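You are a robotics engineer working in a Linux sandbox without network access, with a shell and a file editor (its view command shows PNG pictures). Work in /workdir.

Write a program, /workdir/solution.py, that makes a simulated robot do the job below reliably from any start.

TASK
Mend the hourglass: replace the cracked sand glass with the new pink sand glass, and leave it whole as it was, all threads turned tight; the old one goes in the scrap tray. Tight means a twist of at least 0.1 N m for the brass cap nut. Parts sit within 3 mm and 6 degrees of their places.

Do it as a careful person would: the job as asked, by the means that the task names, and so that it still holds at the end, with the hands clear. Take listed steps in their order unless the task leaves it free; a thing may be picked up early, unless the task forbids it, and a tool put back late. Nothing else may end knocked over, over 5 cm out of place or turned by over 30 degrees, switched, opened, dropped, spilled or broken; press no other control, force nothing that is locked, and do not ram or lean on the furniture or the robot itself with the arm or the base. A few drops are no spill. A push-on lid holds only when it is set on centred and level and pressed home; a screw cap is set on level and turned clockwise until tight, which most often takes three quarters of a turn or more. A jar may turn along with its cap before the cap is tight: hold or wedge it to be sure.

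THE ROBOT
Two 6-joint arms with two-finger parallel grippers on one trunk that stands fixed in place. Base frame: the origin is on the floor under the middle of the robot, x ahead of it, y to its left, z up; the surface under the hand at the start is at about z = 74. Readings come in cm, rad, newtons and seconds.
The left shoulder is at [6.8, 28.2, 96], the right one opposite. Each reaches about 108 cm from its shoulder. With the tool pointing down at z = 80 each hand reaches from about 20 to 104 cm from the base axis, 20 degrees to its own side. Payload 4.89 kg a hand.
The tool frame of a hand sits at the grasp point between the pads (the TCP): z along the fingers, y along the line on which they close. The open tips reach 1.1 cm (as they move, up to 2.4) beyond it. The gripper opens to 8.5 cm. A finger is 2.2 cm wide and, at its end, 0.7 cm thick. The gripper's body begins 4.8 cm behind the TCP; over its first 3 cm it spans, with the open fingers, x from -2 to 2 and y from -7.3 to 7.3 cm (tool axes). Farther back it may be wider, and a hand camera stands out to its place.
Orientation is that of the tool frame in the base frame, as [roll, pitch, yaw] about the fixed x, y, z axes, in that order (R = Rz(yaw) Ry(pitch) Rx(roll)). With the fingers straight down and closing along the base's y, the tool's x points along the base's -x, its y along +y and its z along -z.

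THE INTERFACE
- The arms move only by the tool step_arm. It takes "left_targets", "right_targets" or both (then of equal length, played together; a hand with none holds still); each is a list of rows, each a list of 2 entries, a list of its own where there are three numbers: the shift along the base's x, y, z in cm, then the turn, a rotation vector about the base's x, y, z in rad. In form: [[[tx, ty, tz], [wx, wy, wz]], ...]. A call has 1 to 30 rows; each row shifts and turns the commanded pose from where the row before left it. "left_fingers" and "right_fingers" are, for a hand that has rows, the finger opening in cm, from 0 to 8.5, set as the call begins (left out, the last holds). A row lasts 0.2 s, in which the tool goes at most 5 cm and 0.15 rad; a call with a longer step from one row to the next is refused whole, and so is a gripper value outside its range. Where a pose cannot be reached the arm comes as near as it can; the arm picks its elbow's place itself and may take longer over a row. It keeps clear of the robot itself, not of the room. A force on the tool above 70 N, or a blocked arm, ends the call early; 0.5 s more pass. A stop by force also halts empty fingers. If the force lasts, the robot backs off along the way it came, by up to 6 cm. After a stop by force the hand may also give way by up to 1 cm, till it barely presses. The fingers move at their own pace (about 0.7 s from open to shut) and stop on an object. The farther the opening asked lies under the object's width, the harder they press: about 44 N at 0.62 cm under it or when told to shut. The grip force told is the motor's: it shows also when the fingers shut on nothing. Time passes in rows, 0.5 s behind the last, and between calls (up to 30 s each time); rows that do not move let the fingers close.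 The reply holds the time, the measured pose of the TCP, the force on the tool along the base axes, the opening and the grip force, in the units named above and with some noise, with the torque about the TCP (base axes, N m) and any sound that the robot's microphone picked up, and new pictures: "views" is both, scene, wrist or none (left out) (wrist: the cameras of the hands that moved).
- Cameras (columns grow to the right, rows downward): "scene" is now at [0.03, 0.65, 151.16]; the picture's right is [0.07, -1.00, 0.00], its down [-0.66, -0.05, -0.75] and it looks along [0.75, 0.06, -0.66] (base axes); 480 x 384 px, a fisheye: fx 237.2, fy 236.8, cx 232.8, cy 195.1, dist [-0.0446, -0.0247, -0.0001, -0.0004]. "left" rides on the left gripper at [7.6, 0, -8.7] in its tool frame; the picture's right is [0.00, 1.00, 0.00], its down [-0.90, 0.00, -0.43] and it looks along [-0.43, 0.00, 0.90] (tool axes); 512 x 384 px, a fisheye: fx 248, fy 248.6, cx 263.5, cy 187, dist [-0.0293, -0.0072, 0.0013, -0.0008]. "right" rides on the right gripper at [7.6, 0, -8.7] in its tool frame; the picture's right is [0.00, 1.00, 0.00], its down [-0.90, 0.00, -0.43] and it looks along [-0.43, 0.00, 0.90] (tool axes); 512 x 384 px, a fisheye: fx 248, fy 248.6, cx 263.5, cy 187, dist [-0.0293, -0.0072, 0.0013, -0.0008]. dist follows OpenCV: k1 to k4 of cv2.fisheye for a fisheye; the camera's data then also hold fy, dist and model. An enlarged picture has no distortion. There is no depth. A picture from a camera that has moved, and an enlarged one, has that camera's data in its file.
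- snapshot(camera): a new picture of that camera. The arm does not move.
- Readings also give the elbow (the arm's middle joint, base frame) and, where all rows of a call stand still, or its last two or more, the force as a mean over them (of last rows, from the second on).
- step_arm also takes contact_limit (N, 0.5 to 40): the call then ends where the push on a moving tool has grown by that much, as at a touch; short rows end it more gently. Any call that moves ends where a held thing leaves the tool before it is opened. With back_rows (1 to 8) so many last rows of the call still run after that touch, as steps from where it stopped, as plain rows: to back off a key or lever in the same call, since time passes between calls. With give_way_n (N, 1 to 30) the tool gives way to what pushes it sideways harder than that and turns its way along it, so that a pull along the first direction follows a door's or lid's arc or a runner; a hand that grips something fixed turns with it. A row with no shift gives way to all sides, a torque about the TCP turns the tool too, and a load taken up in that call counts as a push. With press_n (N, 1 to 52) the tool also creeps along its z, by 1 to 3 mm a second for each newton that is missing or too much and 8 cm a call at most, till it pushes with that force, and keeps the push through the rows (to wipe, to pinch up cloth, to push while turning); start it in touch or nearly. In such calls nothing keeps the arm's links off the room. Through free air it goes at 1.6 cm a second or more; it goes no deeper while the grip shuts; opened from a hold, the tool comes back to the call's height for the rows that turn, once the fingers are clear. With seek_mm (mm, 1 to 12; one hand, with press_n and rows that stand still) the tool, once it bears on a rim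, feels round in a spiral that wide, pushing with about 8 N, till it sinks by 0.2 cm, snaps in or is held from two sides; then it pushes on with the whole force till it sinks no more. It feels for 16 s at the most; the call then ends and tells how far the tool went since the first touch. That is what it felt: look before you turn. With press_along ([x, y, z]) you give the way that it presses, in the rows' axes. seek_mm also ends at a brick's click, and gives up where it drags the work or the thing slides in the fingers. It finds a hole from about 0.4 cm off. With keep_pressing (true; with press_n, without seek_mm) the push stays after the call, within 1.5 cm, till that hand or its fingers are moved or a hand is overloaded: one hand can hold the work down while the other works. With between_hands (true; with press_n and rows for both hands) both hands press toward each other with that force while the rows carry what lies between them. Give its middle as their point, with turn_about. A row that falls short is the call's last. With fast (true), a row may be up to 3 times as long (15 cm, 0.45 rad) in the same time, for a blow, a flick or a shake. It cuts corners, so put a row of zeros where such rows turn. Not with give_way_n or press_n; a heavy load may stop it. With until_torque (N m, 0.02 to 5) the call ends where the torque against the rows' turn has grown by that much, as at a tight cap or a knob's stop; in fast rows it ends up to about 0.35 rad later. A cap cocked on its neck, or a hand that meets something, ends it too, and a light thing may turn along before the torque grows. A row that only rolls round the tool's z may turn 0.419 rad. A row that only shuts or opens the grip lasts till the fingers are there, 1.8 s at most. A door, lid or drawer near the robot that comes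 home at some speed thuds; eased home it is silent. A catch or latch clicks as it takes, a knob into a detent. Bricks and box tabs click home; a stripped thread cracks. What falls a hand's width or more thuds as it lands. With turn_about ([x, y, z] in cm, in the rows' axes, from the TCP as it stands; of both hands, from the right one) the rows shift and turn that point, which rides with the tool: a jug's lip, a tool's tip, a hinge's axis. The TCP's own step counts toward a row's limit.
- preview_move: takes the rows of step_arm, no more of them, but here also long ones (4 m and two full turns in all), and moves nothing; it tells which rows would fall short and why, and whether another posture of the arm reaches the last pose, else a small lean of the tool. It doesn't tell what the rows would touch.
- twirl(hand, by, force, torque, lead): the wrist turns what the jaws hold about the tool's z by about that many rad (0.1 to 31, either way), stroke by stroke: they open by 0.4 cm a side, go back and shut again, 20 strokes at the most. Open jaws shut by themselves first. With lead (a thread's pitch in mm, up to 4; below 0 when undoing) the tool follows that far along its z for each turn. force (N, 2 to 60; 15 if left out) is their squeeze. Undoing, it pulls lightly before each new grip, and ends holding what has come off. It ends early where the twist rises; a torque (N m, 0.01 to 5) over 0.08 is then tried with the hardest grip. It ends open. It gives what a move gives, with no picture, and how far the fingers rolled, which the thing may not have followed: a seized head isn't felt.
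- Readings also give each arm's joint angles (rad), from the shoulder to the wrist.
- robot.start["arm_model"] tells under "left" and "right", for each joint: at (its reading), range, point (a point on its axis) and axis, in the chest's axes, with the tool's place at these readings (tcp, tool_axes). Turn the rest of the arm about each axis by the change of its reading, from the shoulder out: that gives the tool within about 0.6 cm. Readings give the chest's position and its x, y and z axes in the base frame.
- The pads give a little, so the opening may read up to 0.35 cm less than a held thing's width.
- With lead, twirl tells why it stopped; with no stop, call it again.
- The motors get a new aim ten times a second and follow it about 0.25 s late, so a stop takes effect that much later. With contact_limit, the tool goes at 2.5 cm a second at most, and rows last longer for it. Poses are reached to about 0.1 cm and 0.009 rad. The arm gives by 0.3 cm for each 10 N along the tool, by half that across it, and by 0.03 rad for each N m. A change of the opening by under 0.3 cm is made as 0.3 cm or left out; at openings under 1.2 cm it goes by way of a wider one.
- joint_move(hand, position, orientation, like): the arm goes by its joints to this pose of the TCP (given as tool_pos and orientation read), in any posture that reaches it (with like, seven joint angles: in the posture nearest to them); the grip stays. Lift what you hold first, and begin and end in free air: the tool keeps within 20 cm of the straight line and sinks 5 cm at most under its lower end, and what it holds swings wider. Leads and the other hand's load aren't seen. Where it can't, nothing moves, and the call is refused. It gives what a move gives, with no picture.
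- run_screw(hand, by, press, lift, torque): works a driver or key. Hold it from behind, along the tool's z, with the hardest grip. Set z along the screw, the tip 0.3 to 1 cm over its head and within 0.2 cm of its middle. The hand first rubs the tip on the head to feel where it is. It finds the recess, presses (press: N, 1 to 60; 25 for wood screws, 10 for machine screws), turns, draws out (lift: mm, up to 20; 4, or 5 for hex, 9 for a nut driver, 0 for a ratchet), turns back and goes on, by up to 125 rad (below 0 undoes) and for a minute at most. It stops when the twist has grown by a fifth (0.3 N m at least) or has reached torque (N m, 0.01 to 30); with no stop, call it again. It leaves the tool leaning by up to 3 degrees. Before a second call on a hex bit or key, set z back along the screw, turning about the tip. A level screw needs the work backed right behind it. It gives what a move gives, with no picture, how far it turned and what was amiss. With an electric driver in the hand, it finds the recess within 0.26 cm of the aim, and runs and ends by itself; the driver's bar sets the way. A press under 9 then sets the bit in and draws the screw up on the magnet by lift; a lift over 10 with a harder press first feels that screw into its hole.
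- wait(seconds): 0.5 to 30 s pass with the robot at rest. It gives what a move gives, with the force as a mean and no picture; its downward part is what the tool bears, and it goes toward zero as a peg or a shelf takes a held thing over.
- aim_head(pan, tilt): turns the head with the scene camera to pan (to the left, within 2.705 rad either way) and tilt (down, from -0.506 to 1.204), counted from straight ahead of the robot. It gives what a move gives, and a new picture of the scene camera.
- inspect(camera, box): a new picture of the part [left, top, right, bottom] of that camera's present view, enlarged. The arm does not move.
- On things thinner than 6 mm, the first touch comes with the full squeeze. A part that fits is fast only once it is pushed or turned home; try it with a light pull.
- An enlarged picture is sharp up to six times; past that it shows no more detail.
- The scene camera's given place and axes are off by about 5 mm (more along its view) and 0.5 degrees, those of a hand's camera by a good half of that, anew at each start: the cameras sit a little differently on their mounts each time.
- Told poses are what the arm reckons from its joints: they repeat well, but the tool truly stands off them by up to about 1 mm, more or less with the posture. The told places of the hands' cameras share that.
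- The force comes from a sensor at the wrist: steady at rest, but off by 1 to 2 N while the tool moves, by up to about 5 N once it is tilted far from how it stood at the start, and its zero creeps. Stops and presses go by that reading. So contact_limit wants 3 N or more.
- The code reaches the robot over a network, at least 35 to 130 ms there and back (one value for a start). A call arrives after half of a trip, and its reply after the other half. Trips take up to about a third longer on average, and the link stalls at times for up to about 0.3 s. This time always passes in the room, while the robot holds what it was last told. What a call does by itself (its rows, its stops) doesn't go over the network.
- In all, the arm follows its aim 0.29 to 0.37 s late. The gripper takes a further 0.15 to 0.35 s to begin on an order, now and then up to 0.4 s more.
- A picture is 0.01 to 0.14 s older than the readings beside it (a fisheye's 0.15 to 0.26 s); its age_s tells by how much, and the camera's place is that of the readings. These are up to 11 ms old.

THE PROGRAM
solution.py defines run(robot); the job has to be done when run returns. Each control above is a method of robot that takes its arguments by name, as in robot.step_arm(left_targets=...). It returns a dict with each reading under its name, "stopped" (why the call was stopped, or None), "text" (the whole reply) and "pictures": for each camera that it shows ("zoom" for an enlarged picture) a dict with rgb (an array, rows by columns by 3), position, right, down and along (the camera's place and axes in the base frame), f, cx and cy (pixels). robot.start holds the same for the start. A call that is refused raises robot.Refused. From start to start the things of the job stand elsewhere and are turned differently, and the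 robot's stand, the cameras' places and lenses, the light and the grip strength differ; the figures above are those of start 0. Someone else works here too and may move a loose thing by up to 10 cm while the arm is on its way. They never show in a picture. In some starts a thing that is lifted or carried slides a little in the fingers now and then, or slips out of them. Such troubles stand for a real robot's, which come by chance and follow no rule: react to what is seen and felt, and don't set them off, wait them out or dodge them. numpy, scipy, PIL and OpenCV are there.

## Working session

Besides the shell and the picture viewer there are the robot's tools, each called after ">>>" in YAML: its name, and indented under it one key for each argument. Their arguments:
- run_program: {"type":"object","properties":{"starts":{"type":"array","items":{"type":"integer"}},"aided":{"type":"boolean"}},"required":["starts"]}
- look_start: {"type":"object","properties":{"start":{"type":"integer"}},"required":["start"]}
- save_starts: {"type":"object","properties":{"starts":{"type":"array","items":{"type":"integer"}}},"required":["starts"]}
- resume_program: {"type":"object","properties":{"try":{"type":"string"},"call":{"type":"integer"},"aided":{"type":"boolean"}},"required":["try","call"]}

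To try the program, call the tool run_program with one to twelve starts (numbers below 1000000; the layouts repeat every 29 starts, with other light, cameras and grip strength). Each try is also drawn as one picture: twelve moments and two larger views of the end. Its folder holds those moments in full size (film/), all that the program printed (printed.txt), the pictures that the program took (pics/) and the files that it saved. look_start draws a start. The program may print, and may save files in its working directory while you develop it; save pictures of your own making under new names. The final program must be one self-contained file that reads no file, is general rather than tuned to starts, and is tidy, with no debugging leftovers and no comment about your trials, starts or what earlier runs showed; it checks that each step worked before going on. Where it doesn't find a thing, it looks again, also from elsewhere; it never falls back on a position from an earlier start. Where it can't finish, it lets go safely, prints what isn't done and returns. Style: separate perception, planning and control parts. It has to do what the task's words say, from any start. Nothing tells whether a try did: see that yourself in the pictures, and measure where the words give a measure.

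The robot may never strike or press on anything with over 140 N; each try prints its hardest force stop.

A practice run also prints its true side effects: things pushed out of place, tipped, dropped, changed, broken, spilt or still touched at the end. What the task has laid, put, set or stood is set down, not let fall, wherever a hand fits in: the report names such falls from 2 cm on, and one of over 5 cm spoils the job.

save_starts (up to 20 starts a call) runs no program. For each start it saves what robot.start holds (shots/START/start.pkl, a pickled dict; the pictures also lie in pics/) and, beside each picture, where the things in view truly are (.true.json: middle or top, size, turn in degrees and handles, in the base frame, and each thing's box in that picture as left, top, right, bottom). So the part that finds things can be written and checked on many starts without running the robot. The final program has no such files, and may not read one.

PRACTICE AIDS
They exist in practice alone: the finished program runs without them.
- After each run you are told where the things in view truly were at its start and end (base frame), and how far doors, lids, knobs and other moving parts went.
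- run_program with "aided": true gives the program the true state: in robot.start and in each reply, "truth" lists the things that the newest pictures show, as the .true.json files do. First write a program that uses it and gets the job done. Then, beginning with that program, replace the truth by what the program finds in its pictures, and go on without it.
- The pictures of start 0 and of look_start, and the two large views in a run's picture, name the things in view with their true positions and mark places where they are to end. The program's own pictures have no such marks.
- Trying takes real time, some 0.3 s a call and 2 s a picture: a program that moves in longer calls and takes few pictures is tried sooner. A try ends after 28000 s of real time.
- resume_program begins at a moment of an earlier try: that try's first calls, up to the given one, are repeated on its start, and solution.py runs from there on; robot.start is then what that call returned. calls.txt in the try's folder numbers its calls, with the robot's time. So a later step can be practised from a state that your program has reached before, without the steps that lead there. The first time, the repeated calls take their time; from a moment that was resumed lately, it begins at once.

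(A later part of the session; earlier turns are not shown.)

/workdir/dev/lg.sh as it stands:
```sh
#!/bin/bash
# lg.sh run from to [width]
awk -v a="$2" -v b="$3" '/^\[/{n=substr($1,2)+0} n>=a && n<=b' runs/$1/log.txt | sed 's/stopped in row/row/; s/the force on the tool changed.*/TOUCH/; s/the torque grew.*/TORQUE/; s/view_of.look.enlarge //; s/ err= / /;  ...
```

>>> run_program:
  starts: [1,2,3,6,7,18]
  aided: true

```text
start 1: the program ran to its end; ended at 985 s after 543 calls; force stops 0; side effects: none; picture: runs/014_start1/film.png
truly, at the start (base frame, cm): hourglass frame middle [86.6, 10.3, 83.2], turned -89.0 degrees; pink sand glass middle [92.3, 23.4, 81.2], turned -89.0 degrees; hourglass end plate middle [86.6, 10.3, 90.7], turned -89.0 degrees; brass cap nut middle [91.3, 10.4, 91.9], turned -89.0 degrees; brass cap nut middle [84.2, 14.3, 91.9], turned -89.0 degrees; brass cap nut middle [84.3, 6.2, 91.9], turned -89.0 degrees; cracked sand glass middle [86.6, 10.3, 83.0], turned -89.0 degrees; scrap tray top [90.0, -9.6, 75.1], turned -89.0 degrees
truly, at the end (base frame, cm): hourglass frame middle [66.6, 7.6, 82.5], turned -68.0 degrees; pink sand glass middle [66.5, 7.6, 82.3], turned -114.0 degrees; hourglass end plate middle [66.6, 7.6, 90.0], turned -67.0 degrees; brass cap nut middle [71.0, 9.4, 91.2], turned -39.0 degrees; brass cap nut middle [61.4, 26.5, 75.0], turned -166.0 degrees; brass cap nut middle [72.1, 27.5, 75.0], turned -147.0 degrees; cracked sand glass middle [88.9, -10.1, 81.6], turned -128.0 degrees; scrap tray top [90.0, -9.6, 75.1], turned -89.0 degrees
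Stopped: the cap nut cannot be made out. Not done: screw nut 2 tight, screw nut 3 tight, put the hourglass back, clear the hands.

start 2: the program ran to its end; ended at 585 s after 338 calls; force stops 0; side effects: hourglass cracked is still touched; picture: runs/014_start2/film.png
truly, at the start (base frame, cm): hourglass frame middle [82.4, -3.0, 83.2], turned -93.0 degrees; pink sand glass middle [89.0, 9.6, 81.2], turned -93.0 degrees; hourglass end plate middle [82.4, -3.0, 90.7], turned -93.0 degrees; brass cap nut middle [87.1, -3.3, 91.9], turned -93.0 degrees; brass cap nut middle [79.8, -7.0, 91.9], turned -93.0 degrees; cracked sand glass middle [82.4, -3.0, 83.0], turned -93.0 degrees; scrap tray top [84.3, -23.1, 75.1], turned -93.0 degrees
truly, at the end (base frame, cm): hourglass frame middle [65.3, -2.1, 82.5], turned -94.0 degrees; pink sand glass middle [89.0, 9.7, 81.2], turned -93.0 degrees; hourglass end plate middle [63.4, -20.1, 75.7], turned -98.0 degrees; cracked sand glass middle [83.5, -23.2, 81.6], turned -130.0 degrees; scrap tray top [84.3, -23.1, 75.1], turned -93.0 degrees; scrap tray middle [84.3, -23.1, 76.2], turned -93.0 degrees; blue work board middle [85.4, -3.2, 74.3], turned -93.0 degrees
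Stopped: the cracked glass found no footing. Not done: put the cracked glass in the tray, put the pink glass in, put the end plate on, screw nut 1 tight, screw nut 2 tight, screw nut 3 tight, put the hourglass back, clear the hands.

start 3: the program ran to its end; ended at 1208 s after 698 calls; force stops 0; side effects: none; picture: runs/014_start3/film.png
truly, at the start (base frame, cm): hourglass frame middle [86.8, 8.9, 83.2], turned -88.0 degrees; pink sand glass middle [92.5, 22.0, 81.2], turned -88.0 degrees; hourglass end plate middle [86.8, 8.9, 90.7], turned -88.0 degrees; brass cap nut middle [91.5, 9.0, 91.9], turned -88.0 degrees; brass cap nut middle [84.4, 12.9, 91.9], turned -88.0 degrees; brass cap nut middle [84.6, 4.7, 91.9], turned -88.0 degrees; cracked sand glass middle [86.8, 8.9, 83.0], turned -88.0 degrees; scrap tray top [90.4, -11.0, 75.1], turned -88.0 degrees
truly, at the end (base frame, cm): hourglass frame middle [86.7, 8.6, 83.2], turned -88.0 degrees; pink sand glass middle [86.7, 8.6, 83.0], turned -133.0 degrees; hourglass end plate middle [86.7, 8.7, 90.7], turned -89.0 degrees; brass cap nut middle [91.4, 8.7, 91.9], turned -50.0 degrees; brass cap nut middle [84.2, 12.6, 91.9], turned -87.0 degrees; brass cap nut middle [84.5, 4.4, 91.9], turned -28.0 degrees; cracked sand glass middle [89.2, -11.4, 81.6], turned -140.0 degrees; scrap tray top [90.4, -11.0, 75.1], turned -88.0 degrees
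The hourglass is mended.

start 6: the program ran to its end; ended at 49 s after 25 calls; force stops 0; side effects: none; picture: runs/014_start6/film.png
truly, at the start (base frame, cm): hourglass frame middle [81.2, 9.8, 83.2], turned -89.0 degrees; pink sand glass middle [87.1, 22.8, 81.2], turned -89.0 degrees; hourglass end plate middle [81.2, 9.8, 90.7], turned -89.0 degrees; brass cap nut middle [85.9, 9.8, 91.9], turned -89.0 degrees; brass cap nut middle [78.8, 13.8, 91.9], turned -89.0 degrees; brass cap nut middle [78.9, 5.7, 91.9], turned -89.0 degrees; cracked sand glass middle [81.2, 9.8, 83.0], turned -89.0 degrees; scrap tray top [84.5, -10.2, 75.1], turned -89.0 degrees
truly, at the end (base frame, cm): hourglass frame middle [81.2, 9.6, 83.2], turned -90.0 degrees; pink sand glass middle [87.1, 22.8, 81.2], turned -89.0 degrees; hourglass end plate middle [81.2, 9.6, 90.7], turned -90.0 degrees; brass cap nut middle [85.9, 9.6, 91.9], turned -90.0 degrees; brass cap nut middle [78.9, 13.7, 91.9], turned -90.0 degrees; brass cap nut middle [78.9, 5.5, 91.9], turned -90.0 degrees; cracked sand glass middle [81.2, 9.6, 83.0], turned -90.0 degrees; scrap tray top [84.5, -10.2, 75.1], turned -89.0 degrees; blue work board middle [84.2, 9.8, 74.3], turned -89.0 degrees; scrap tray middle [84.5, -10.2, 76.2], turned -89.0 degrees; hourglass leaflet middle [111.0, 34.7, 87.3], turned -94.0 degrees
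the hourglass left the fingers; trying again
Stopped: the left arm was stopped: stopped in row 2 (left hand): the held thing left the tool; the commanded pose is now the measured one. Not done: bring the hourglass near, unscrew nut 1, unscrew nut 2, unscrew nut 3, take the end plate off, put the cracked glass in the tray, put the pink glass in, put the end plate on, screw nut 1 tight, screw nut 2 tight, screw nut 3 tight, put the hourglass back, clear the hands.

start 7: the program crashed; ended at 40 s after 16 calls; force stops 0; side effects: none; picture: runs/014_start7/film.png
truly, at the start (base frame, cm): hourglass frame middle [81.5, -0.4, 83.2], turned -89.0 degrees; pink sand glass middle [87.2, 12.7, 81.2], turned -89.0 degrees; hourglass end plate middle [81.5, -0.4, 90.7], turned -89.0 degrees; cracked sand glass middle [81.5, -0.4, 83.0], turned -89.0 degrees; scrap tray top [84.9, -20.4, 75.1], turned -89.0 degrees
truly, at the end (base frame, cm): hourglass frame middle [81.5, -0.4, 83.2], turned -89.0 degrees; pink sand glass middle [87.2, 12.7, 81.2], turned -89.0 degrees; hourglass end plate middle [81.5, -0.4, 90.7], turned -89.0 degrees; brass cap nut middle [86.2, -0.3, 91.9], turned -89.0 degrees; brass cap nut middle [79.1, 3.6, 91.9], turned -89.0 degrees; brass cap nut middle [79.2, -4.6, 91.9], turned -89.0 degrees; cracked sand glass middle [81.5, -0.4, 83.0], turned -89.0 degrees; scrap tray top [84.9, -20.4, 75.1], turned -89.0 degrees; blue work board middle [84.5, -0.4, 74.3], turned -89.0 degrees; scrap tray middle [84.9, -20.4, 76.2], turned -89.0 degrees
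  r = _umath_linalg.det(a, signature=signature)
Traceback (most recent call last):
  File "solution.py", line 1388, in run
    def run(robot): _run(_Spy(robot)); log('END',_S['t'],_t.process_time())
                    ~~~~^^^^^^^^^^^^^
  File "solution.py", line 1342, in run
    job.retry(step, *arguments)
    ~~~~~~~~~^^^^^^^^^^^^^^^^^^
  File "solution.py", line 1384, in w
    try: return _retry(self,step,*a)
                ~~~~~~^^^^^^^^^^^^^^
  File "solution.py", line 1003, in retry
    return step(*arguments)
  File "solution.py", line 1084, in bring_hourglass_near
    self.carry_hourglass(Pose.upright(self.work_place, frame.pose.yaw))
    ~~~~~~~~~~~~~~~~~~~~^^^^^^^^^^^^^^^^^^^^^^^^^^^^^^^^^^^^^^^^^^^^^^^
  File "solution.py", line 1060, in carry_hourglass
    self.take(hand, frame, WHOLE_GRIP, self.knob_hold(frame.pose, far))
    ~~~~~~~~~^^^^^^^^^^^^^^^^^^^^^^^^^^^^^^^^^^^^^^^^^^^^^^^^^^^^^^^^^^
  File "solution.py", line 949, in take
    hand.go(goal.shifted(UP * min(hand.pose.place[2] - goal.place[2], 4.5)), 2.0, grip.open)
    ~~~~~~~^^^^^^^^^^^^^^^^^^^^^^^^^^^^^^^^^^^^^^^^^^^^^^^^^^^^^^^^^^^^^^^^^^^^^^^^^^^^^^^^^
  File "solution.py", line 753, in go
    shift, turn = goal.place - self.pose.place, turn_between(self.pose.axes, goal.axes)
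                                                ~~~~~~~~~~~~^^^^^^^^^^^^^^^^^^^^^^^^^^^
  File "solution.py", line 24, in turn_between
    return Rotation.from_matrix(end @ start.T).as_rotvec()
           ~~~~~~~~~~~~~~~~~~~~^^^^^^^^^^^^^^^
  File "scipy/spatial/transform/_rotation.pyx", line 1159, in scipy.spatial.transform._rotation.Rotation.from_matrix
numpy.linalg.LinAlgError: SVD did not converge

start 18: the program ran to its end; ended at 1237 s after 705 calls; force stops 0; side effects: none; picture: runs/014_start18/film.png
truly, at the start (base frame, cm): hourglass frame middle [80.5, -4.0, 83.2], turned -90.0 degrees; pink sand glass middle [86.5, 9.0, 81.2], turned -90.0 degrees; hourglass end plate middle [80.5, -4.0, 90.7], turned -90.0 degrees; brass cap nut middle [85.2, -4.0, 91.9], turned -90.0 degrees; brass cap nut middle [78.1, 0.0, 91.9], turned -90.0 degrees; brass cap nut middle [78.1, -8.1, 91.9], turned -90.0 degrees; cracked sand glass middle [80.5, -4.0, 83.0], turned -90.0 degrees; scrap tray top [83.5, -24.0, 75.1], turned -90.0 degrees; scrap tray middle [83.5, -24.0, 76.2], turned -90.0 degrees
truly, at the end (base frame, cm): hourglass frame middle [80.1, -4.1, 83.2], turned -89.0 degrees; pink sand glass middle [80.1, -4.1, 83.0], turned -125.0 degrees; hourglass end plate middle [80.1, -4.0, 90.7], turned -89.0 degrees; brass cap nut middle [84.8, -4.0, 91.9], turned -57.0 degrees; brass cap nut middle [77.7, -0.1, 91.9], turned -51.0 degrees; brass cap nut middle [77.8, -8.2, 91.9], turned -47.0 degrees; cracked sand glass middle [82.5, -24.3, 81.6], turned -136.0 degrees; scrap tray top [83.5, -24.0, 75.1], turned -90.0 degrees
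The hourglass is mended.
```

```bash
cd /workdir; dev/lg.sh 014_start6 14 30 230; echo; dev/lg.sh 014_start2 318 340 200 | awk '/T frame/{n=split($0,a,"|"); for(i=1;i<=n;i++) if(a[i]~/cracked/) print "    T",a[i]; next}{print}'
```

```text
[15] ZOOM {'camera': 'left','box': [170,100,354,285]}
 T frame [81.2,9.8,83.2] -89.0 0 | pink [87.1,22.8,81.2] -89.0 0 | plate [81.2,9.8,90.7] -89.0 0 | nut [85.9,9.8,91.9] -89.0 0 | nut [78.8,13.8,91.9] -89.0 0 | nut [78.9,5.7,91.9] -89.0 0 | cracked [81.2,9.8,83.0] -89.0 0 | tray [
 FIT base [80.63 9.79 74.88] yaw 0.4 tilt 0.0 d=[-0.72 0.22 0.18] s=0.53 w=8.5 base:0.43 knob:0.56 nut0:0.58 nut1:0.63 nut2:0.45 plate:0.57 post1:0.11
[16] preview every row is in reach
[17] carry_hourglass.take.go l t=39.4 p=[80.69,9.78,98.0] tilt=[ 4. -0.] q6=-0.162 F=[-0.8,0.6,0.5] Mz=0.0 w=3.63 g=0.1 
[18] carry_hourglass.take.go l t=42.1 p=[80.57,9.8,93.53] tilt=[-3. -0.] q6=-0.171 F=[-0.4,0.5,0.0] Mz=0.0 w=3.63 g=0.1 
[19] take.close_on.set_fingers l t=43.3 p=[80.63,9.92,93.54] tilt=[-3. 2.] q6=-0.171 F=[0.2,2.4,0.2] Mz=0.02 w=2.07 g=21.7 
[20] carry_hourglass.rise.go l t=44.8 p=[80.58,9.78,94.2] tilt=[-7. 1.] q6=-0.169 F=[-0.9,0.3,-9.9] Mz=0.0 w=2.07 g=21.4 
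[22] ZOOM {'camera': 'left','box': [123,66,402,345]}
 T frame [81.2,9.6,83.2] -90.0 0 | pink [87.1,22.8,81.2] -89.0 0 | plate [81.2,9.6,90.7] -90.0 0 | nut [85.9,9.6,91.9] -90.0 0 | nut [78.9,13.7,91.9] -90.0 0 | nut [78.9,5.5,91.9] -90.0 0 | cracked [81.2,9.6,83.0] -90.0 0 | tray [
 FIT base [80.51 9.68 74.86] yaw -0.1 tilt 0.4 d=[ 0.02 0.05 -0.5 ] s=0.53 w=0.0 base:0.48 knob:0.25 nut1:0.64 nut2:0.44 plate:0.62 post1:0.11
 FIT base [80.51 9.69 74.86] yaw -0.1 tilt 0.4 d=[ 0.02 0.05 -0.5 ] s=0.53 w=0.0 base:0.48 knob:0.24 nut1:0.64 nut2:0.44 plate:0.62 post1:0.10
[23] bring_hourglass_near.carry_hourglass.go l t=47.5 p=[79.96,9.82,94.9] tilt=[ 5. -1.] q6=-0.168 F=[-1.7,0.1,0.0] Mz=0.01 w=0.0 g=17.4 STOP row 4 (left hand): TOUCH
PRINT the hourglass left the fingers; trying again
[24] preview every row is in reach
[25] find.travel.go l t=48.6 p=[79.96,9.8,100.19] tilt=[ 5. -1.] q6=-0.168 F=[-0.6,0.6,-0.1] Mz=-0.02 w=0.0 g=18.5 STOP row 2 (left hand): the held thing left the tool; the commanded pose is now the measured one 
Traceback (most recent call last):
 File "solution.py",line 1384,in w
 try: return _retry(self,step,*a)
 ~~~~~~^^^^^^^^^^^^^^
 File "solution.py",line 1003,in retry
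 return step(*arguments)
 File "solution.py",line 1082,in bring_hourglass_near
 self.find(hand,frame,self.before_frame,OPEN)
 ~~~~~~~~~^^^^^^^^^^^^^^^^^^^^^^^^^^^^^^^^^^^^^^
 File "solution.py",line 902,in find
 self.travel(hand,vantage(part.pose),fingers)
 ~~~~~~~~~~~^^^^^^^^^^^^^^^^^^^^^^^^^^^^^^^^^^^
 File "solution.py",line 840,in travel
 hand.go(start.shifted(lift),pace)
 ~~~~~~~^^^^^^^^^^^^^^^^^^^^^^^^^^^
 File "solution.py",line 756,in go
 return self.play([[shift / count,turn / count]] * count,fingers,**limits)
 ~~~~~~~~~^^^^^^^^^^^^^^^^^^^^^^^^^^^^^^^^^^^^^^^^^^^^^^^^^^^^^^^^^^^^
 File "solution.py",line 742,in play
 raise Trouble(f"the {self.name} arm was stopped: {stop}")
<run_path>.Trouble: the left arm was stopped: row 2 (left hand): the held thing left the tool; the commanded pose is now the measured one

PRINT Stopped: the left arm was stopped: row 2 (left hand): the held thing left the tool; the commanded pose is now the measured one. Not done: bring the hourglass near,unscrew nut 1,unscrew nut 2,unscrew nut 3,take the end plate 
END 48.6 5.949468974

[318] ZOOM {'camera': 'right','box': [207,125,316,234]}
    T  cracked [65.3,-2.1,82.3] -94.0 0 
 FIT glass [65.27 -2.23 75.81] yaw 0.0 tilt 0.0 d=[ 0.02 -0.16 0.01] s=0.36 w=8.52 glass:0.33 sand:0.42
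[319] scrap_old_glass.travel.go r t=548.1 p=[64.98,-2.45,99.82] tilt=[184. 248.] q6=-0.572 F=[-1.1,-0.1,-0.8] Mz=-0.04 w=5.92 g=0.1 
[320] scrap_old_glass.travel.go r t=550.0 p=[65.1,-2.45,96.89] tilt=[182. 250.] q6=-0.583 F=[0.0,0.7,-0.5] Mz=-0.03 w=5.92 g=0.1 
[321] scrap_old_glass.go r t=553.1 p=[65.15,-2.48,90.9] tilt=[182. 250.] q6=-0.583 F=[-0.4,0.4,-0.5] Mz=-0.01 w=5.92 g=0.1 
[322] scrap_old_glass.take.go r t=554.0 p=[65.04,-2.49,90.89] tilt=[176. 248.] q6=-0.574 F=[-0.1,0.5,0.3] Mz=-0.03 w=5.92 g=0.0 
[323] scrap_old_glass.take.go r t=556.4 p=[65.07,-2.5,86.97] tilt=[184. 256.] q6=-0.574 F=[-0.7,0.6,-0.4] Mz=-0.06 w=5.92 g=0.0 
[324] take.close_on.set_fingers r t=557.7 p=[65.06,-2.5,86.99] tilt=[181. 260.] q6=-0.585 F=[-0.7,0.5,-0.3] Mz=-0.03 w=4.88 g=18.3 
[325] scrap_old_glass.rise.go r t=564.5 p=[65.07,-2.5,101.98] tilt=[181. 259.] q6=-0.585 F=[-0.2,1.0,-1.4] Mz=-0.06 w=4.84 g=18.6 
[326] scrap_old_glass.rise.go r t=565.8 p=[65.07,-2.52,103.48] tilt=[181. 259.] q6=-0.585 F=[-0.4,0.3,-2.0] Mz=-0.04 w=4.84 g=19.0 
[328] ZOOM {'camera': 'right','box': [146,88,382,323]}
 FIT glass [65.14 -2.36 92.6 ] yaw -0.1 tilt 0.8 d=[-0.14 -0.1 0.31] s=0.51 w=4.84 glass:0.50 sand:0.53
 FIT glass [65.14 -2.36 92.6 ] yaw -0.1 tilt 0.8 d=[-0.14 -0.1 0.31] s=0.51 w=4.84 glass:0.50 sand:0.52
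[329] scrap_old_glass.travel.go r t=570.4 p=[75.95,-25.42,103.45] tilt=[303. 54.] q6=-0.194 F=[-0.3,-0.1,-1.9] Mz=-0.01 w=4.84 g=19.0 
[330] scrap_old_glass.travel.go r t=571.7 p=[75.99,-25.37,102.0] tilt=[304. 64.] q6=-0.194 F=[-0.7,-0.5,-1.6] Mz=0.0 w=4.84 g=19.3 
[332] scrap_old_glass.look.enlarge ZOOM {'camera': 'right','box': [141,1,380,240]}
    T  cracked [76.4,-25.3,97.1] -130.0 0 
[333] set_down.travel.go r t=574.4 p=[83.01,-23.38,102.07] tilt=[304. 66.] q6=-0.178 F=[-0.6,-0.6,-1.1] Mz=0.01 w=4.84 g=18.8 
[334] set_down.travel.go r t=581.0 p=[83.02,-23.4,87.51] tilt=[304. 66.] q6=-0.178 F=[-0.2,-0.1,-1.8] Mz=0.0 w=4.84 g=19.3 
[336] ZOOM {'camera': 'right','box': [135,85,379,328]}
    T  cracked [83.4,-23.3,82.6] -129.0 0 
 FIT glass [ 83.07 -23.52 76.62] yaw -40.7 tilt 0.0 d=[-0.07 -0.02 0.01] s=0.64 w=4.84 glass:0.54 sand:0.86
 FIT glass [ 83.07 -23.52 76.62] yaw -40.7 tilt 0.0 d=[-0.07 -0.02 0.01] s=0.64 w=4.84 glass:0.54 sand:0.87
[337] scrap_old_glass.set_down.go r t=583.4 p=[83.09,-23.36,86.83] tilt=[304. 65.] q6=-0.168 F=[-1.1,-0.8,-1.4] Mz=0.04 w=4.84 g=18.6 
[338] set_down.lower.go r t=585.2 p=[83.11,-23.36,86.55] tilt=[304. 65.] q6=-0.168 F=[-0.5,-0.1,-0.4] Mz=0.02 w=4.84 g=18.9 STOP row 6 (right hand): TOUCH
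Traceback (most recent call last):
 File "solution.py",line 1384,in w
 try: return _retry(self,step,*a)
 ~~~~~~^^^^^^^^^^^^^^
 File "solution.py",line 1003,in retry
 return step(*arguments)
 File "solution.py",line 1285,in scrap_old_glass
 self.set_down(hand,place,pointing(yaw,GLASS_LEAN))
 ~~~~~~~~~~~~~^^^^^^^^^^^^^^^^^^^^^^^^^^^^^^^^^^^^^^^^
 File "solution.py",line 984,in set_down
 raise Trouble(f"the {part.name} found no footing")
<run_path>.Trouble: the cracked glass found no footing

PRINT Stopped: the cracked glass found no footing. Not done: put the cracked glass in the tray,put the pink glass in,put the end plate on,screw nut 1 tight,screw nut 2 tight,screw nut 3 tight,put the 
END 585.2 28.848695694
```

```bash
cd /workdir && grep -n "== STEP" runs/014_start1/log.txt; dev/lg.sh 014_start1 395 545 170 | grep -v "ZOOM\|preview" | awk '/T frame/{n=split($0,a,"|"); s=""; for(i=1;i<=n;i++) if(a[i]~/nut|frame/) s=s a[i]; print "  ",s; next}{print}' | grep -v "set_fingers\|wind.swing" | cut -c1-170
```

```text
1:== STEP survey () 0
12:== STEP choose_work_place () 3.4
18:== STEP bring_hourglass_near () 34.1
60:== STEP unscrew (0,) 83.8
154:== STEP unscrew (1,) 216.4
253:== STEP unscrew (2,) 350.7
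352:== STEP take_plate_off () 488.2
383:== STEP scrap_old_glass () 531.2
444:== STEP put_new_glass_in () 626.2
489:== STEP put_plate_on () 680.8
526:== STEP screw_on (0,) 727.9
627:== STEP screw_on (1,) 877.0
    T frame [66.5,7.5,82.5] -68.0 0  nut [61.1,25.0,75.0] -164.0 0  nut [67.1,25.0,75.0] -166.0 0  nut [
 FIT plate [ 64.52 -10.53 77.89] yaw 22.1 tilt 0.4 d=[-0.04 -0.03 -0.03] s=0.58 w=2.08 hole1:0.64 hole2:0.63 knob:0.44 plate:0.60
 FIT plate [ 64.52 -10.54 77.89] yaw 22.1 tilt 0.4 d=[-0.04 -0.03 -0.03] s=0.58 w=2.08 hole1:0.64 hole2:0.63 knob:0.44 plate:0.60
[397] find.travel.go l t=707.4 p=[64.57,-10.51,97.5] tilt=[-2. -2.] q6=0.557 F=[-0.3,0.8,-1.9] Mz=-0.02 w=2.08 g=17.2 
[398] find.travel.go l t=710.4 p=[74.33,7.53,97.45] tilt=[2. 2.] q6=0.291 F=[-0.1,0.5,-1.0] Mz=-0.02 w=2.08 g=17.9 
    T frame [66.5,7.5,82.5] -68.0 0  nut [61.1,25.0,75.0] -164.0 0  nut [67.1,25.0,75.0] -166.0 0  nut [72
 FIT base [66.36 7.5 73.97] yaw 21.8 tilt 0.0 d=[-0.03 -0. -0.01] s=0.56 w=2.08 base:0.87 post0:0.04 post1:0.34 post2:0.37 shoulder1:0.72 shoulder2:0.80 stud1:0.64 stud2:
[401] put_plate_on.travel.go l t=713.4 p=[66.42,7.54,97.49] tilt=[-3. -9.] q6=0.321 F=[0.1,0.6,-1.4] Mz=-0.01 w=2.08 g=17.5 
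[402] put_plate_on.travel.go l t=714.6 p=[66.42,7.54,96.46] tilt=[-4. -7.] q6=0.311 F=[0.3,0.3,-1.2] Mz=0.01 w=2.08 g=17.5 
    T frame [66.5,7.5,82.5] -68.0 0  nut [61.1,25.0,75.0] -164.0 0  nut [67.1,25.0,75.0] -166.0 0  nut [72
 FIT plate [66.38 7.52 93.75] yaw 21.4 tilt 0.0 d=[ 0. 0. -0.01] s=0.67 w=2.08 hole1:0.82 hole2:0.60 knob:0.44 plate:0.76
 FIT plate [66.38 7.52 93.75] yaw 21.4 tilt 0.0 d=[ 0. 0. -0.01] s=0.67 w=2.08 hole1:0.83 hole2:0.60 knob:0.44 plate:0.75
[405] put_plate_on.go l t=717.3 p=[66.45,7.52,95.24] tilt=[-4. -9.] q6=0.321 F=[0.4,0.9,-0.7] Mz=-0.01 w=2.08 g=17.5 
[406] put_plate_on.lower.go l t=722.8 p=[66.41,7.51,92.83] tilt=[-2. -7.] q6=0.321 F=[0.8,-0.2,-0.1] Mz=-0.01 w=2.08 g=17.9 STOP row 24 (left hand): TOUCH
[408] let_go.rise.go l t=726.2 p=[66.37,7.52,97.79] tilt=[-2. -7.] q6=0.321 F=[0.0,0.4,-0.7] Mz=-0.01 w=3.59 g=0.1 
[409] find.travel.go l t=727.9 p=[66.39,7.5,97.95] tilt=[-4. -7.] q6=0.321 F=[0.5,0.7,-1.1] Mz=-0.03 w=8.53 g=0.1 
    T frame [66.5,7.5,82.5] -68.0 0  nut [61.1,25.0,75.0] -164.0 0  nut [67.1,25.0,75.0] -166.0 0  nut [72
 FIT base [66.37 7.48 73.99] yaw 21.9 tilt 0.1 d=[ 0.01 -0.02 0.01] s=0.63 w=8.53 base:0.61 knob:0.65 plate:0.76 post1:0.96 stud0:0.47 stud1:0.56 stud2:0.51
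== STEP screw_on (0,) 727.9
[412] find.travel.go l t=730.2 p=[66.39,7.51,99.06] tilt=[-2. -7.] q6=0.321 F=[0.6,0.2,-0.5] Mz=-0.02 w=8.53 g=0.2 
[413] find.travel.go l t=732.0 p=[60.94,24.88,98.91] tilt=[-0. -4.] q6=0.065 F=[0.1,-0.5,-0.6] Mz=-0.03 w=3.25 g=0.1 
[414] find.travel.go l t=739.9 p=[60.96,24.84,81.26] tilt=[-2. 10.] q6=0.079 F=[0.3,1.0,-0.5] Mz=-0.01 w=3.25 g=0.1 
    T frame [66.5,7.5,82.5] -68.0 0  nut [61.1,25.0,75.0] -164.0 0  nut [67.1,25.0,75.0] -166.0 0  nut [72
 FIT nut [60.96 24.98 73.98] yaw -160.1 tilt 0.0 d=[0.02 0.04 0. ] s=0.66 w=3.25 nut:0.66
[417] screw_on.take.go l t=742.1 p=[60.95,25.07,81.26] tilt=[0. 1.] q6=0.063 F=[-0.1,0.3,-0.7] Mz=0.0 w=3.25 g=0.1 
[418] screw_on.take.go l t=744.9 p=[60.93,24.96,76.73] tilt=[-2. 1.] q6=0.065 F=[0.3,0.5,0.5] Mz=0.0 w=3.25 g=0.1 
[420] screw_on.rise.go l t=747.7 p=[60.94,24.95,78.79] tilt=[ 2. -0.] q6=0.065 F=[0.3,1.0,-1.5] Mz=-0.02 w=2.0 g=9.6 
    T frame [66.5,7.5,82.5] -68.0 0  nut [61.1,25.0,77.1] -164.0 0  nut [67.1,25.0,75.0] -166.0 0  nut [72
 FIT nut [60.99 24.95 76.02] yaw -160.1 tilt 0.3 d=[ 0.04 -0. -0.02] s=0.76 w=2.0 nut:0.76
 FIT nut [60.99 24.95 76.02] yaw -160.1 tilt 0.3 d=[ 0.04 -0. -0.02] s=0.76 w=2.0 nut:0.76
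[423] find.travel.go l t=751.8 p=[60.97,24.96,96.87] tilt=[ 2. -0.] q6=0.065 F=[-0.4,0.4,-1.1] Mz=-0.01 w=2.0 g=9.0 
[424] find.travel.go l t=754.6 p=[70.77,9.26,96.95] tilt=[0. 2.] q6=0.281 F=[-0.7,0.8,-0.9] Mz=0.0 w=2.0 g=9.9 
    T frame [66.5,7.5,82.5] -68.0 0  nut [71.0,9.3,95.2] -164.0 0  nut [67.1,25.0,75.0] -166.0 0  nut [72.
 FIT base [66.36 7.49 73.98] yaw 22.1 tilt 0.0 d=[-0.01 0.01 0. ] s=0.55 w=2.0 knob:0.31 plate:0.80 stud0:0.52 stud1:0.29 stud2:0.56
    T frame [66.5,7.5,82.5] -68.0 0  nut [70.7,9.4,95.3] -20.0 0  nut [67.1,25.0,75.0] -166.0 0  nut [72.1
 FIT nut [70.54 9.33 94.21] yaw -15.8 tilt 0.3 d=[-0.19 0.04 0.03] s=0.73 w=2.0 nut:0.73
 FIT nut [70.54 9.33 94.21] yaw -15.8 tilt 0.4 d=[-0.19 0.04 0.04] s=0.73 w=2.0 nut:0.73
[430] screw_on.go l t=761.5 p=[70.79,9.26,94.25] tilt=[6. 4.] q6=2.801 F=[0.4,0.8,-1.1] Mz=-0.02 w=2.0 g=9.0 
[431] screw_on.settle.go l t=762.5 p=[70.7,9.23,94.25] tilt=[ 8. -5.] q6=2.8 F=[0.2,0.2,-0.9] Mz=-0.01 w=2.0 g=9.5 
[432] screw_on.lower.go l t=764.4 p=[70.69,9.18,93.69] tilt=[ 8. -5.] q6=2.8 F=[0.5,1.1,0.0] Mz=0.01 w=2.0 g=9.5 STOP row 7 (left hand): TOUCH
[433] screw_on.rise.go l t=765.4 p=[70.71,9.17,93.67] tilt=[ 8. -5.] q6=2.8 F=[0.6,1.0,1.5] Mz=-0.01 w=2.0 g=9.7 
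[434] screw_on.stroke.swing l t=772.2 p=[70.7,9.24,93.57] tilt=[5. 4.] q6=-1.393 F=[1.5,-0.1,-3.2] Mz=0.0 w=2.0 g=9.6 
[435] screw_on.stroke.swing l t=775.0 p=[70.78,9.26,93.57] tilt=[ 5. -3.] q6=-2.798 F=[0.9,0.5,-3.4] Mz=0.01 w=2.03 g=9.5 
    T frame [66.6,7.5,82.5] -68.0 0  nut [70.9,9.3,91.7] 21.0 0  nut [67.1,25.0,75.0] -166.0 0  nut [72.1,
 FIT nut [70.76 9.26 90.68] yaw -0.0 tilt 0.0 d=[ 0.08 0.07 -0.01] s=0.58 w=3.17 nut:0.58
[440] screw_on.centre_on.go l t=782.3 p=[70.76,9.26,93.45] tilt=[2. 3.] q6=2.805 F=[0.0,0.7,-0.2] Mz=-0.01 w=3.17 g=0.0 
[442] screw_on.stroke.swing l t=787.8 p=[70.81,9.23,93.35] tilt=[ 5. -1.] q6=-2.796 F=[3.2,0.5,2.1] Mz=0.0 w=2.08 g=11.4 
    T frame [66.6,7.5,82.5] -68.0 0  nut [70.9,9.2,91.6] 60.0 0  nut [67.1,25.0,75.0] -166.0 0  nut [72.1,
 FIT nut [70.77 9.2 90.6 ] yaw -0.0 tilt 0.0 d=[ 0.01 -0.05 -0. ] s=0.58 w=3.2 nut:0.58
[447] screw_on.centre_on.go l t=795.1 p=[70.84,9.24,93.4] tilt=[ 1. -5.] q6=2.798 F=[-0.3,0.0,0.4] Mz=-0.02 w=3.2 g=0.1 
[448] centre_on.settle.go l t=796.1 p=[70.74,9.13,93.3] tilt=[2. 3.] q6=2.803 F=[0.0,0.9,-0.4] Mz=0.0 w=3.2 g=0.1 
[449] centre_on.settle.go l t=797.1 p=[70.74,9.22,93.39] tilt=[2. 3.] q6=2.801 F=[-0.1,0.5,-0.2] Mz=0.0 w=3.2 g=0.1 
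[451] screw_on.stroke.swing l t=802.5 p=[70.81,9.31,93.3] tilt=[-4. -1.] q6=-2.801 F=[0.0,3.3,1.5] Mz=-0.02 w=2.08 g=10.4 
    T frame [66.6,7.6,82.5] -68.0 0  nut [71.0,9.3,91.6] 100.0 0  nut [67.1,25.0,75.0] -166.0 0  nut [72.1
 FIT nut [70.82 9.31 90.5 ] yaw -0.0 tilt 0.0 d=[ 0.05 0.1 -0.01] s=0.57 w=3.25 nut:0.57
[456] centre_on.settle.go l t=810.0 p=[70.85,9.33,93.22] tilt=[-3. 2.] q6=2.8 F=[-0.5,0.6,-0.4] Mz=-0.01 w=3.2 g=0.0 
[458] screw_on.stroke.swing l t=815.8 p=[70.87,9.35,93.12] tilt=[-0. 1.] q6=-2.798 F=[0.8,1.1,0.4] Mz=0.0 w=2.08 g=9.5 
    T frame [66.6,7.6,82.5] -68.0 0  nut [71.0,9.4,91.5] 140.0 0  nut [67.1,25.0,75.0] -166.0 0  nut [72.1
 FIT nut [70.8 9.34 90.43] yaw -0.0 tilt 0.0 d=[-0.02 0.03 0. ] s=0.60 w=3.25 nut:0.60
[464] screw_on.stroke.swing l t=828.2 p=[70.86,9.34,93.03] tilt=[ 5. -3.] q6=-2.798 F=[3.2,1.1,1.8] Mz=0.0 w=2.08 g=9.9 
    T frame [66.6,7.6,82.5] -68.0 0  nut [71.0,9.4,91.4] 179.0 0  nut [67.1,25.0,75.0] -166.0 0  nut [72.1
 FIT nut [70.82 9.33 90.32] yaw 0.0 tilt 0.0 d=[ 0.02 -0.01 -0.01] s=0.59 w=3.25 nut:0.59
[469] screw_on.centre_on.go l t=835.5 p=[70.81,9.26,93.14] tilt=[-1. -1.] q6=2.798 F=[0.0,0.4,-0.7] Mz=-0.01 w=3.25 g=0.1 
[470] centre_on.settle.go l t=836.5 p=[70.81,9.39,93.0] tilt=[-1. -1.] q6=2.796 F=[-0.2,0.2,-0.9] Mz=-0.01 w=3.25 g=0.0 
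[471] centre_on.settle.go l t=837.5 p=[70.8,9.28,93.13] tilt=[-1. -1.] q6=2.798 F=[-0.2,-0.4,-0.5] Mz=0.0 w=3.25 g=0.1 
[473] screw_on.stroke.swing l t=842.5 p=[70.86,9.29,93.02] tilt=[4. 1.] q6=-2.801 F=[0.0,1.3,2.4] Mz=0.01 w=2.08 g=8.8 
    T frame [66.6,7.6,82.5] -68.0 0  nut [71.0,9.3,91.3] -142.0 0  nut [67.1,25.0,75.0] -166.0 0  nut [72.
 FIT nut [70.84 9.29 90.24] yaw -0.0 tilt 0.0 d=[ 0.02 -0.04 -0.01] s=0.54 w=3.2 nut:0.54
[479] screw_on.stroke.swing l t=857.5 p=[70.87,9.34,92.91] tilt=[-2. 0.] q6=-1.485 F=[0.5,1.7,0.2] Mz=-0.06 w=2.03 g=7.7 STOP row 30 (left hand): TORQUE
    T frame [66.6,7.6,82.5] -67.0 0  nut [71.0,9.4,91.2] -27.0 0  nut [67.1,25.0,75.0] -166.0 0  nut [72.1
 FIT nut [70.79 9.4 90.17] yaw 0.0 tilt 0.0 d=[-0.05 0.11 -0.01] s=0.36 w=3.17 nut:0.36
[484] centre_on.settle.go l t=863.5 p=[70.79,9.37,92.9] tilt=[-2. -1.] q6=1.494 F=[0.6,0.6,-0.3] Mz=-0.01 w=3.17 g=0.0 
[486] screw_on.tighten.swing l t=866.1 p=[70.86,9.35,92.92] tilt=[-2. -1.] q6=1.464 F=[1.8,0.4,-0.5] Mz=0.07 w=2.08 g=33.1 
[487] screw_on.tighten.swing l t=867.1 p=[70.82,9.35,92.93] tilt=[-2. -1.] q6=1.431 F=[2.8,0.0,-0.6] Mz=0.07 w=2.08 g=32.9 
[488] screw_on.tighten.swing l t=868.1 p=[70.84,9.34,92.92] tilt=[-2. -1.] q6=1.396 F=[1.7,-0.2,-0.8] Mz=0.07 w=2.08 g=33.1 
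[489] screw_on.tighten.swing l t=869.1 p=[70.85,9.34,92.92] tilt=[-4. -0.] q6=1.363 F=[0.1,0.0,-0.8] Mz=0.1 w=2.08 g=32.7 
[490] screw_on.tighten.swing l t=870.1 p=[70.84,9.34,92.92] tilt=[-4. 0.] q6=1.33 F=[0.1,0.2,-0.9] Mz=0.13 w=2.08 g=32.8 
[491] screw_on.tighten.swing l t=871.1 p=[70.84,9.34,92.92] tilt=[-4. 0.] q6=1.293 F=[-0.4,0.6,-0.4] Mz=0.17 w=2.08 g=32.7 
[493] screw_on.rise.go l t=874.3 p=[70.79,9.41,96.96] tilt=[-4. 0.] q6=1.283 F=[0.2,0.8,-1.2] Mz=-0.02 w=3.17 g=0.0 
[495] find.travel.go l t=877.0 p=[70.68,9.21,96.96] tilt=[2. 4.] q6=0.286 F=[-0.1,0.6,-1.0] Mz=-0.02 w=3.17 g=0.1 
    T frame [66.6,7.6,82.5] -68.0 0  nut [71.0,9.4,91.2] -39.0 0  nut [67.1,25.0,75.0] -166.0 0  nut [72.1
 FIT base [66.46 7.6 73.97] yaw 22.6 tilt 0.0 d=[ 0.09 0.11 -0.01] s=0.58 w=3.17 knob:0.45 nut0:0.55 plate:0.77 stud1:0.42 stud2:0.56
== STEP screw_on (1,) 877.0
[498] find.travel.go l t=879.5 p=[70.71,9.21,98.94] tilt=[2. 4.] q6=0.284 F=[-0.1,0.7,-0.3] Mz=-0.02 w=3.17 g=0.0 
[499] find.travel.go l t=881.3 p=[67.0,24.89,99.02] tilt=[ 3. -4.] q6=0.058 F=[0.0,0.5,-0.3] Mz=-0.01 w=3.17 g=0.1 
[500] find.travel.go l t=889.3 p=[67.01,24.91,81.25] tilt=[ 2. -2.] q6=0.059 F=[-0.1,0.5,0.5] Mz=0.01 w=3.17 g=0.1 
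    T frame [66.6,7.6,82.5] -68.0 0  nut [71.0,9.4,91.2] -39.0 0  nut [61.4,26.5,75.0] -166.0 0  nut [72.1
 FIT nut [67.01 24.89 73.98] yaw -160.0 tilt 0.0 d=[ 0.06 -0.02 -0. ] s=0.01 w=3.17 nut:0.01
[504] search.travel.go l t=893.2 p=[66.9,24.9,110.0] tilt=[ 3. -2.] q6=0.059 F=[0.1,0.2,-0.3] Mz=-0.02 w=3.17 g=0.0 
[505] search.travel.go l t=895.3 p=[58.37,27.39,109.84] tilt=[-5. 8.] q6=-0.246 F=[0.0,0.5,-0.3] Mz=0.0 w=8.53 g=0.1 
    T frame [66.6,7.6,82.5] -68.0 0  nut [71.0,9.4,91.2] -39.0 0  nut [61.4,26.5,75.0] -166.0 0  nut [72.1
 FIT nut [71.96 27.42 73.98] yaw -0.0 tilt 0.0 d=[0.01 0.01 0. ] s=0.69 w=8.53 nut:0.69
 FIT nut [61.32 26.42 73.98] yaw 0.0 tilt 0.0 d=[-0.03 0.02 -0. ] s=0.60 w=8.53 nut:0.60
 FIT nut [64.29 9.05 73.98] yaw -0.0 tilt 0.0 d=[ 0.09 -0.08 0. ] s=0.29 w=8.53 nut:0.29
 FIT nut [71.63 27.45 74.68] yaw -0.0 tilt 0.0 d=[-0.02 0.04 0. ] s=0.70 w=8.53 nut:0.70
 FIT nut [61.18 26.47 74.68] yaw 0.0 tilt 0.0 d=[ 0.02 0.06 -0. ] s=0.59 w=8.53 nut:0.59
 FIT nut [64.08 9.41 74.68] yaw 0.0 tilt 0.0 d=[-0.24 -0.22 0. ] s=0.28 w=8.53 nut:0.28
[508] find.travel.go l t=899.3 p=[71.62,27.34,109.83] tilt=[-0. 4.] q6=0.019 F=[-0.3,1.1,-1.2] Mz=0.0 w=3.17 g=0.0 
[509] find.travel.go l t=911.3 p=[71.64,27.38,81.89] tilt=[ 2. -6.] q6=0.016 F=[-0.2,0.6,0.0] Mz=-0.01 w=3.17 g=0.0 
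    T frame [66.6,7.6,82.5] -68.0 0  nut [71.0,9.4,91.2] -39.0 0  nut [61.4,26.5,75.0] -166.0 0  nut [72.1
 FIT nut [71.68 27.46 74.67] yaw 0.0 tilt 0.0 d=[ 0.04 0.01 -0.01] s=0.26 w=3.17 nut:0.26
 FIT nut [71.68 27.46 74.67] yaw 0.0 tilt 0.0 d=[ 0.05 0.02 -0.01] s=0.26 w=3.17 nut:0.26
[513] search.travel.go l t=915.6 p=[71.59,27.36,109.99] tilt=[ 4. -6.] q6=0.016 F=[-0.2,0.4,-0.8] Mz=-0.01 w=3.17 g=0.0 
[514] search.travel.go l t=917.7 p=[62.89,29.41,109.97] tilt=[-5. 1.] q6=-0.227 F=[-0.3,0.0,-0.4] Mz=0.0 w=8.53 g=0.2 
    T frame [66.6,7.6,82.5] -68.0 0  nut [71.0,9.4,91.2] -39.0 0  nut [61.4,26.5,75.0] -166.0 0  nut [72.1
 FIT nut [71.94 27.44 73.98] yaw -0.0 tilt 0.0 d=[-0.05 0.02 0. ] s=0.73 w=8.53 nut:0.73
 FIT nut [61.27 26.45 73.98] yaw 0.0 tilt 0.0 d=[-0. 0.02 -0. ] s=0.65 w=8.53 nut:0.65
 FIT nut [71.68 27.49 74.68] yaw 0.0 tilt 0.0 d=[-0.05 0.02 -0. ] s=0.74 w=8.53 nut:0.74
 FIT nut [61.21 26.5 74.68] yaw 0.0 tilt 0.0 d=[ 0.07 -0.05 -0. ] s=0.63 w=8.53 nut:0.63
[517] find.travel.go l t=921.4 p=[71.68,27.48,109.96] tilt=[ 2. -4.] q6=0.019 F=[-0.5,0.4,0.0] Mz=-0.01 w=3.25 g=0.1 
[518] find.travel.go l t=933.5 p=[71.7,27.47,81.8] tilt=[2. 2.] q6=0.016 F=[0.2,0.3,0.1] Mz=0.0 w=3.25 g=0.0 
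    T frame [66.6,7.6,82.5] -68.0 0  nut [71.0,9.4,91.2] -39.0 0  nut [61.4,26.5,75.0] -166.0 0  nut [72.1
 FIT nut [71.66 27.49 74.67] yaw 0.0 tilt 0.0 d=[-0.02 -0. -0.01] s=0.26 w=3.25 nut:0.26
 FIT nut [71.66 27.49 74.67] yaw 0.0 tilt 0.0 d=[ 0.06 -0. -0.01] s=0.26 w=3.25 nut:0.26
[522] search.travel.go l t=937.8 p=[71.65,27.5,109.95] tilt=[4. 2.] q6=0.016 F=[0.1,0.5,-0.7] Mz=-0.01 w=3.25 g=0.1 
[523] search.travel.go l t=939.9 p=[62.93,29.46,110.03] tilt=[0. 2.] q6=-0.234 F=[0.1,0.5,-0.1] Mz=-0.02 w=8.48 g=0.1 
    T frame [66.6,7.6,82.5] -68.0 0  nut [71.0,9.4,91.2] -39.0 0  nut [61.4,26.5,75.0] -166.0 0  nut [72.1
 FIT nut [71.95 27.41 73.98] yaw -0.0 tilt 0.0 d=[-0.03 0.01 0. ] s=0.73 w=8.48 nut:0.73
 FIT nut [61.29 26.41 73.98] yaw 0.0 tilt 0.0 d=[ 0.03 -0.03 -0. ] s=0.66 w=8.48 nut:0.66
 FIT nut [71.69 27.46 74.68] yaw 0.0 tilt 0.0 d=[-0.09 -0.03 -0. ] s=0.73 w=8.48 nut:0.73
 FIT nut [61.22 26.46 74.68] yaw 0.0 tilt 0.0 d=[ 0.04 -0.19 -0. ] s=0.65 w=8.48 nut:0.65
[526] find.travel.go l t=943.4 p=[71.65,27.43,110.0] tilt=[-5. 6.] q6=0.021 F=[-0.6,0.6,-1.0] Mz=0.0 w=3.17 g=0.1 
[527] find.travel.go l t=955.5 p=[71.73,27.43,81.95] tilt=[ 4. -6.] q6=0.017 F=[-0.2,0.7,-0.2] Mz=0.0 w=3.17 g=0.1 
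    T frame [66.6,7.6,82.5] -68.0 0  nut [71.0,9.4,91.2] -39.0 0  nut [61.4,26.5,75.0] -166.0 0  nut [72.1
 FIT nut [71.67 27.47 74.67] yaw 0.0 tilt 0.0 d=[-0.02 0.01 -0.01] s=0.26 w=3.17 nut:0.26
 FIT nut [71.55 27.49 74.68] yaw 0.0 tilt 0.0 d=[-0.04 0.03 -0. ] s=0.28 w=3.17 nut:0.28
[531] search.travel.go l t=959.8 p=[71.66,27.42,109.86] tilt=[ 5. -6.] q6=0.017 F=[-0.4,0.9,-0.8] Mz=-0.01 w=3.17 g=0.1 
[532] search.travel.go l t=961.1 p=[62.91,29.47,110.03] tilt=[-1. -4.] q6=-0.237 F=[0.1,0.7,0.2] Mz=0.0 w=8.53 g=0.0 
    T frame [66.6,7.6,82.5] -68.0 0  nut [71.0,9.4,91.2] -39.0 0  nut [61.4,26.5,75.0] -166.0 0  nut [72.1
 FIT nut [71.93 27.43 73.98] yaw -0.0 tilt 0.0 d=[-0.06 -0.03 0. ] s=0.72 w=8.53 nut:0.72
 FIT nut [61.26 26.44 73.98] yaw 0.0 tilt 0.0 d=[ 0.07 -0.19 -0. ] s=0.66 w=8.53 nut:0.66
 FIT nut [71.67 27.49 74.68] yaw 0.0 tilt 0.0 d=[-0.02 -0.07 -0. ] s=0.72 w=8.53 nut:0.72
 FIT nut [61.19 26.49 74.68] yaw 0.0 tilt 0.0 d=[ 0. -0.07 -0. ] s=0.64 w=8.53 nut:0.64
[535] find.travel.go l t=965.4 p=[71.65,27.46,110.02] tilt=[3. 1.] q6=0.017 F=[-0.5,0.9,-0.7] Mz=-0.02 w=3.17 g=0.1 
[536] find.travel.go l t=977.5 p=[71.67,27.44,81.92] tilt=[-7. -1.] q6=0.019 F=[-0.1,0.5,-0.1] Mz=0.01 w=3.17 g=0.0 
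    T frame [66.6,7.6,82.5] -68.0 0  nut [71.0,9.4,91.2] -39.0 0  nut [61.4,26.5,75.0] -166.0 0  nut [72.1
 FIT nut [71.69 27.46 74.67] yaw 0.0 tilt 0.0 d=[ 0.02 -0.03 -0.01] s=0.28 w=3.17 nut:0.28
 FIT nut [71.69 27.46 74.67] yaw 0.0 tilt 0.0 d=[ 0.06 0. -0.01] s=0.28 w=3.17 nut:0.28
[540] search.travel.go l t=981.7 p=[71.64,27.43,109.94] tilt=[-5. 0.] q6=0.019 F=[0.0,0.5,-0.6] Mz=-0.03 w=3.17 g=0.0 
[541] search.travel.go l t=983.8 p=[62.88,29.48,110.0] tilt=[ 3. -2.] q6=-0.232 F=[-0.1,0.4,0.0] Mz=-0.02 w=8.53 g=0.1 
    T frame [66.6,7.6,82.5] -68.0 0  nut [71.0,9.4,91.2] -39.0 0  nut [61.4,26.5,75.0] -166.0 0  nut [72.1
 FIT nut [71.96 27.44 73.98] yaw -0.0 tilt 0.0 d=[-0. -0.04 0. ] s=0.74 w=8.53 nut:0.74
 FIT nut [61.29 26.45 73.98] yaw 0.0 tilt 0.0 d=[-0.02 -0.01 -0. ] s=0.66 w=8.53 nut:0.66
 FIT nut [71.7 27.49 74.68] yaw 0.0 tilt 0.0 d=[-0.07 -0.09 -0. ] s=0.74 w=8.53 nut:0.74
 FIT nut [61.22 26.51 74.68] yaw 0.0 tilt 0.0 d=[ 0. -0.03 -0. ] s=0.64 w=8.53 nut:0.64
Traceback (most recent call last):
 File "solution.py",line 1384,in w
 try: return _retry(self,step,*a)
 ~~~~~~^^^^^^^^^^^^^^
 File "solution.py",line 1003,in retry
 return step(*arguments)
 File "solution.py",line 1173,in screw_on
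 self.find(hand,nut,lambda pose: grasp(pose,NUT_GRIP,FINGERS_DOWN).shifted(UP * 4.5),NUT_GRIP.open)
 ~~~~~~~~~^^^^^^^^^^^^^^^^^^^^^^^^^^^^^^^^^^^^^^^^^^^^^^^^^^^^^^^^^^^^^^^^^^^^^^^^^^^^^^^^^^^^^^^^^^^^^^
 File "solution.py",line 908,in find
 raise Trouble(f"the {part.name} cannot be made out")
<run_path>.Trouble: the cap nut cannot be made out

PRINT Stopped: the cap nut cannot be made out. Not done: screw nut 2 tight,screw nut 3 tight,put the hourglass back,clear the hands.
END 983.8 40.195475427
```

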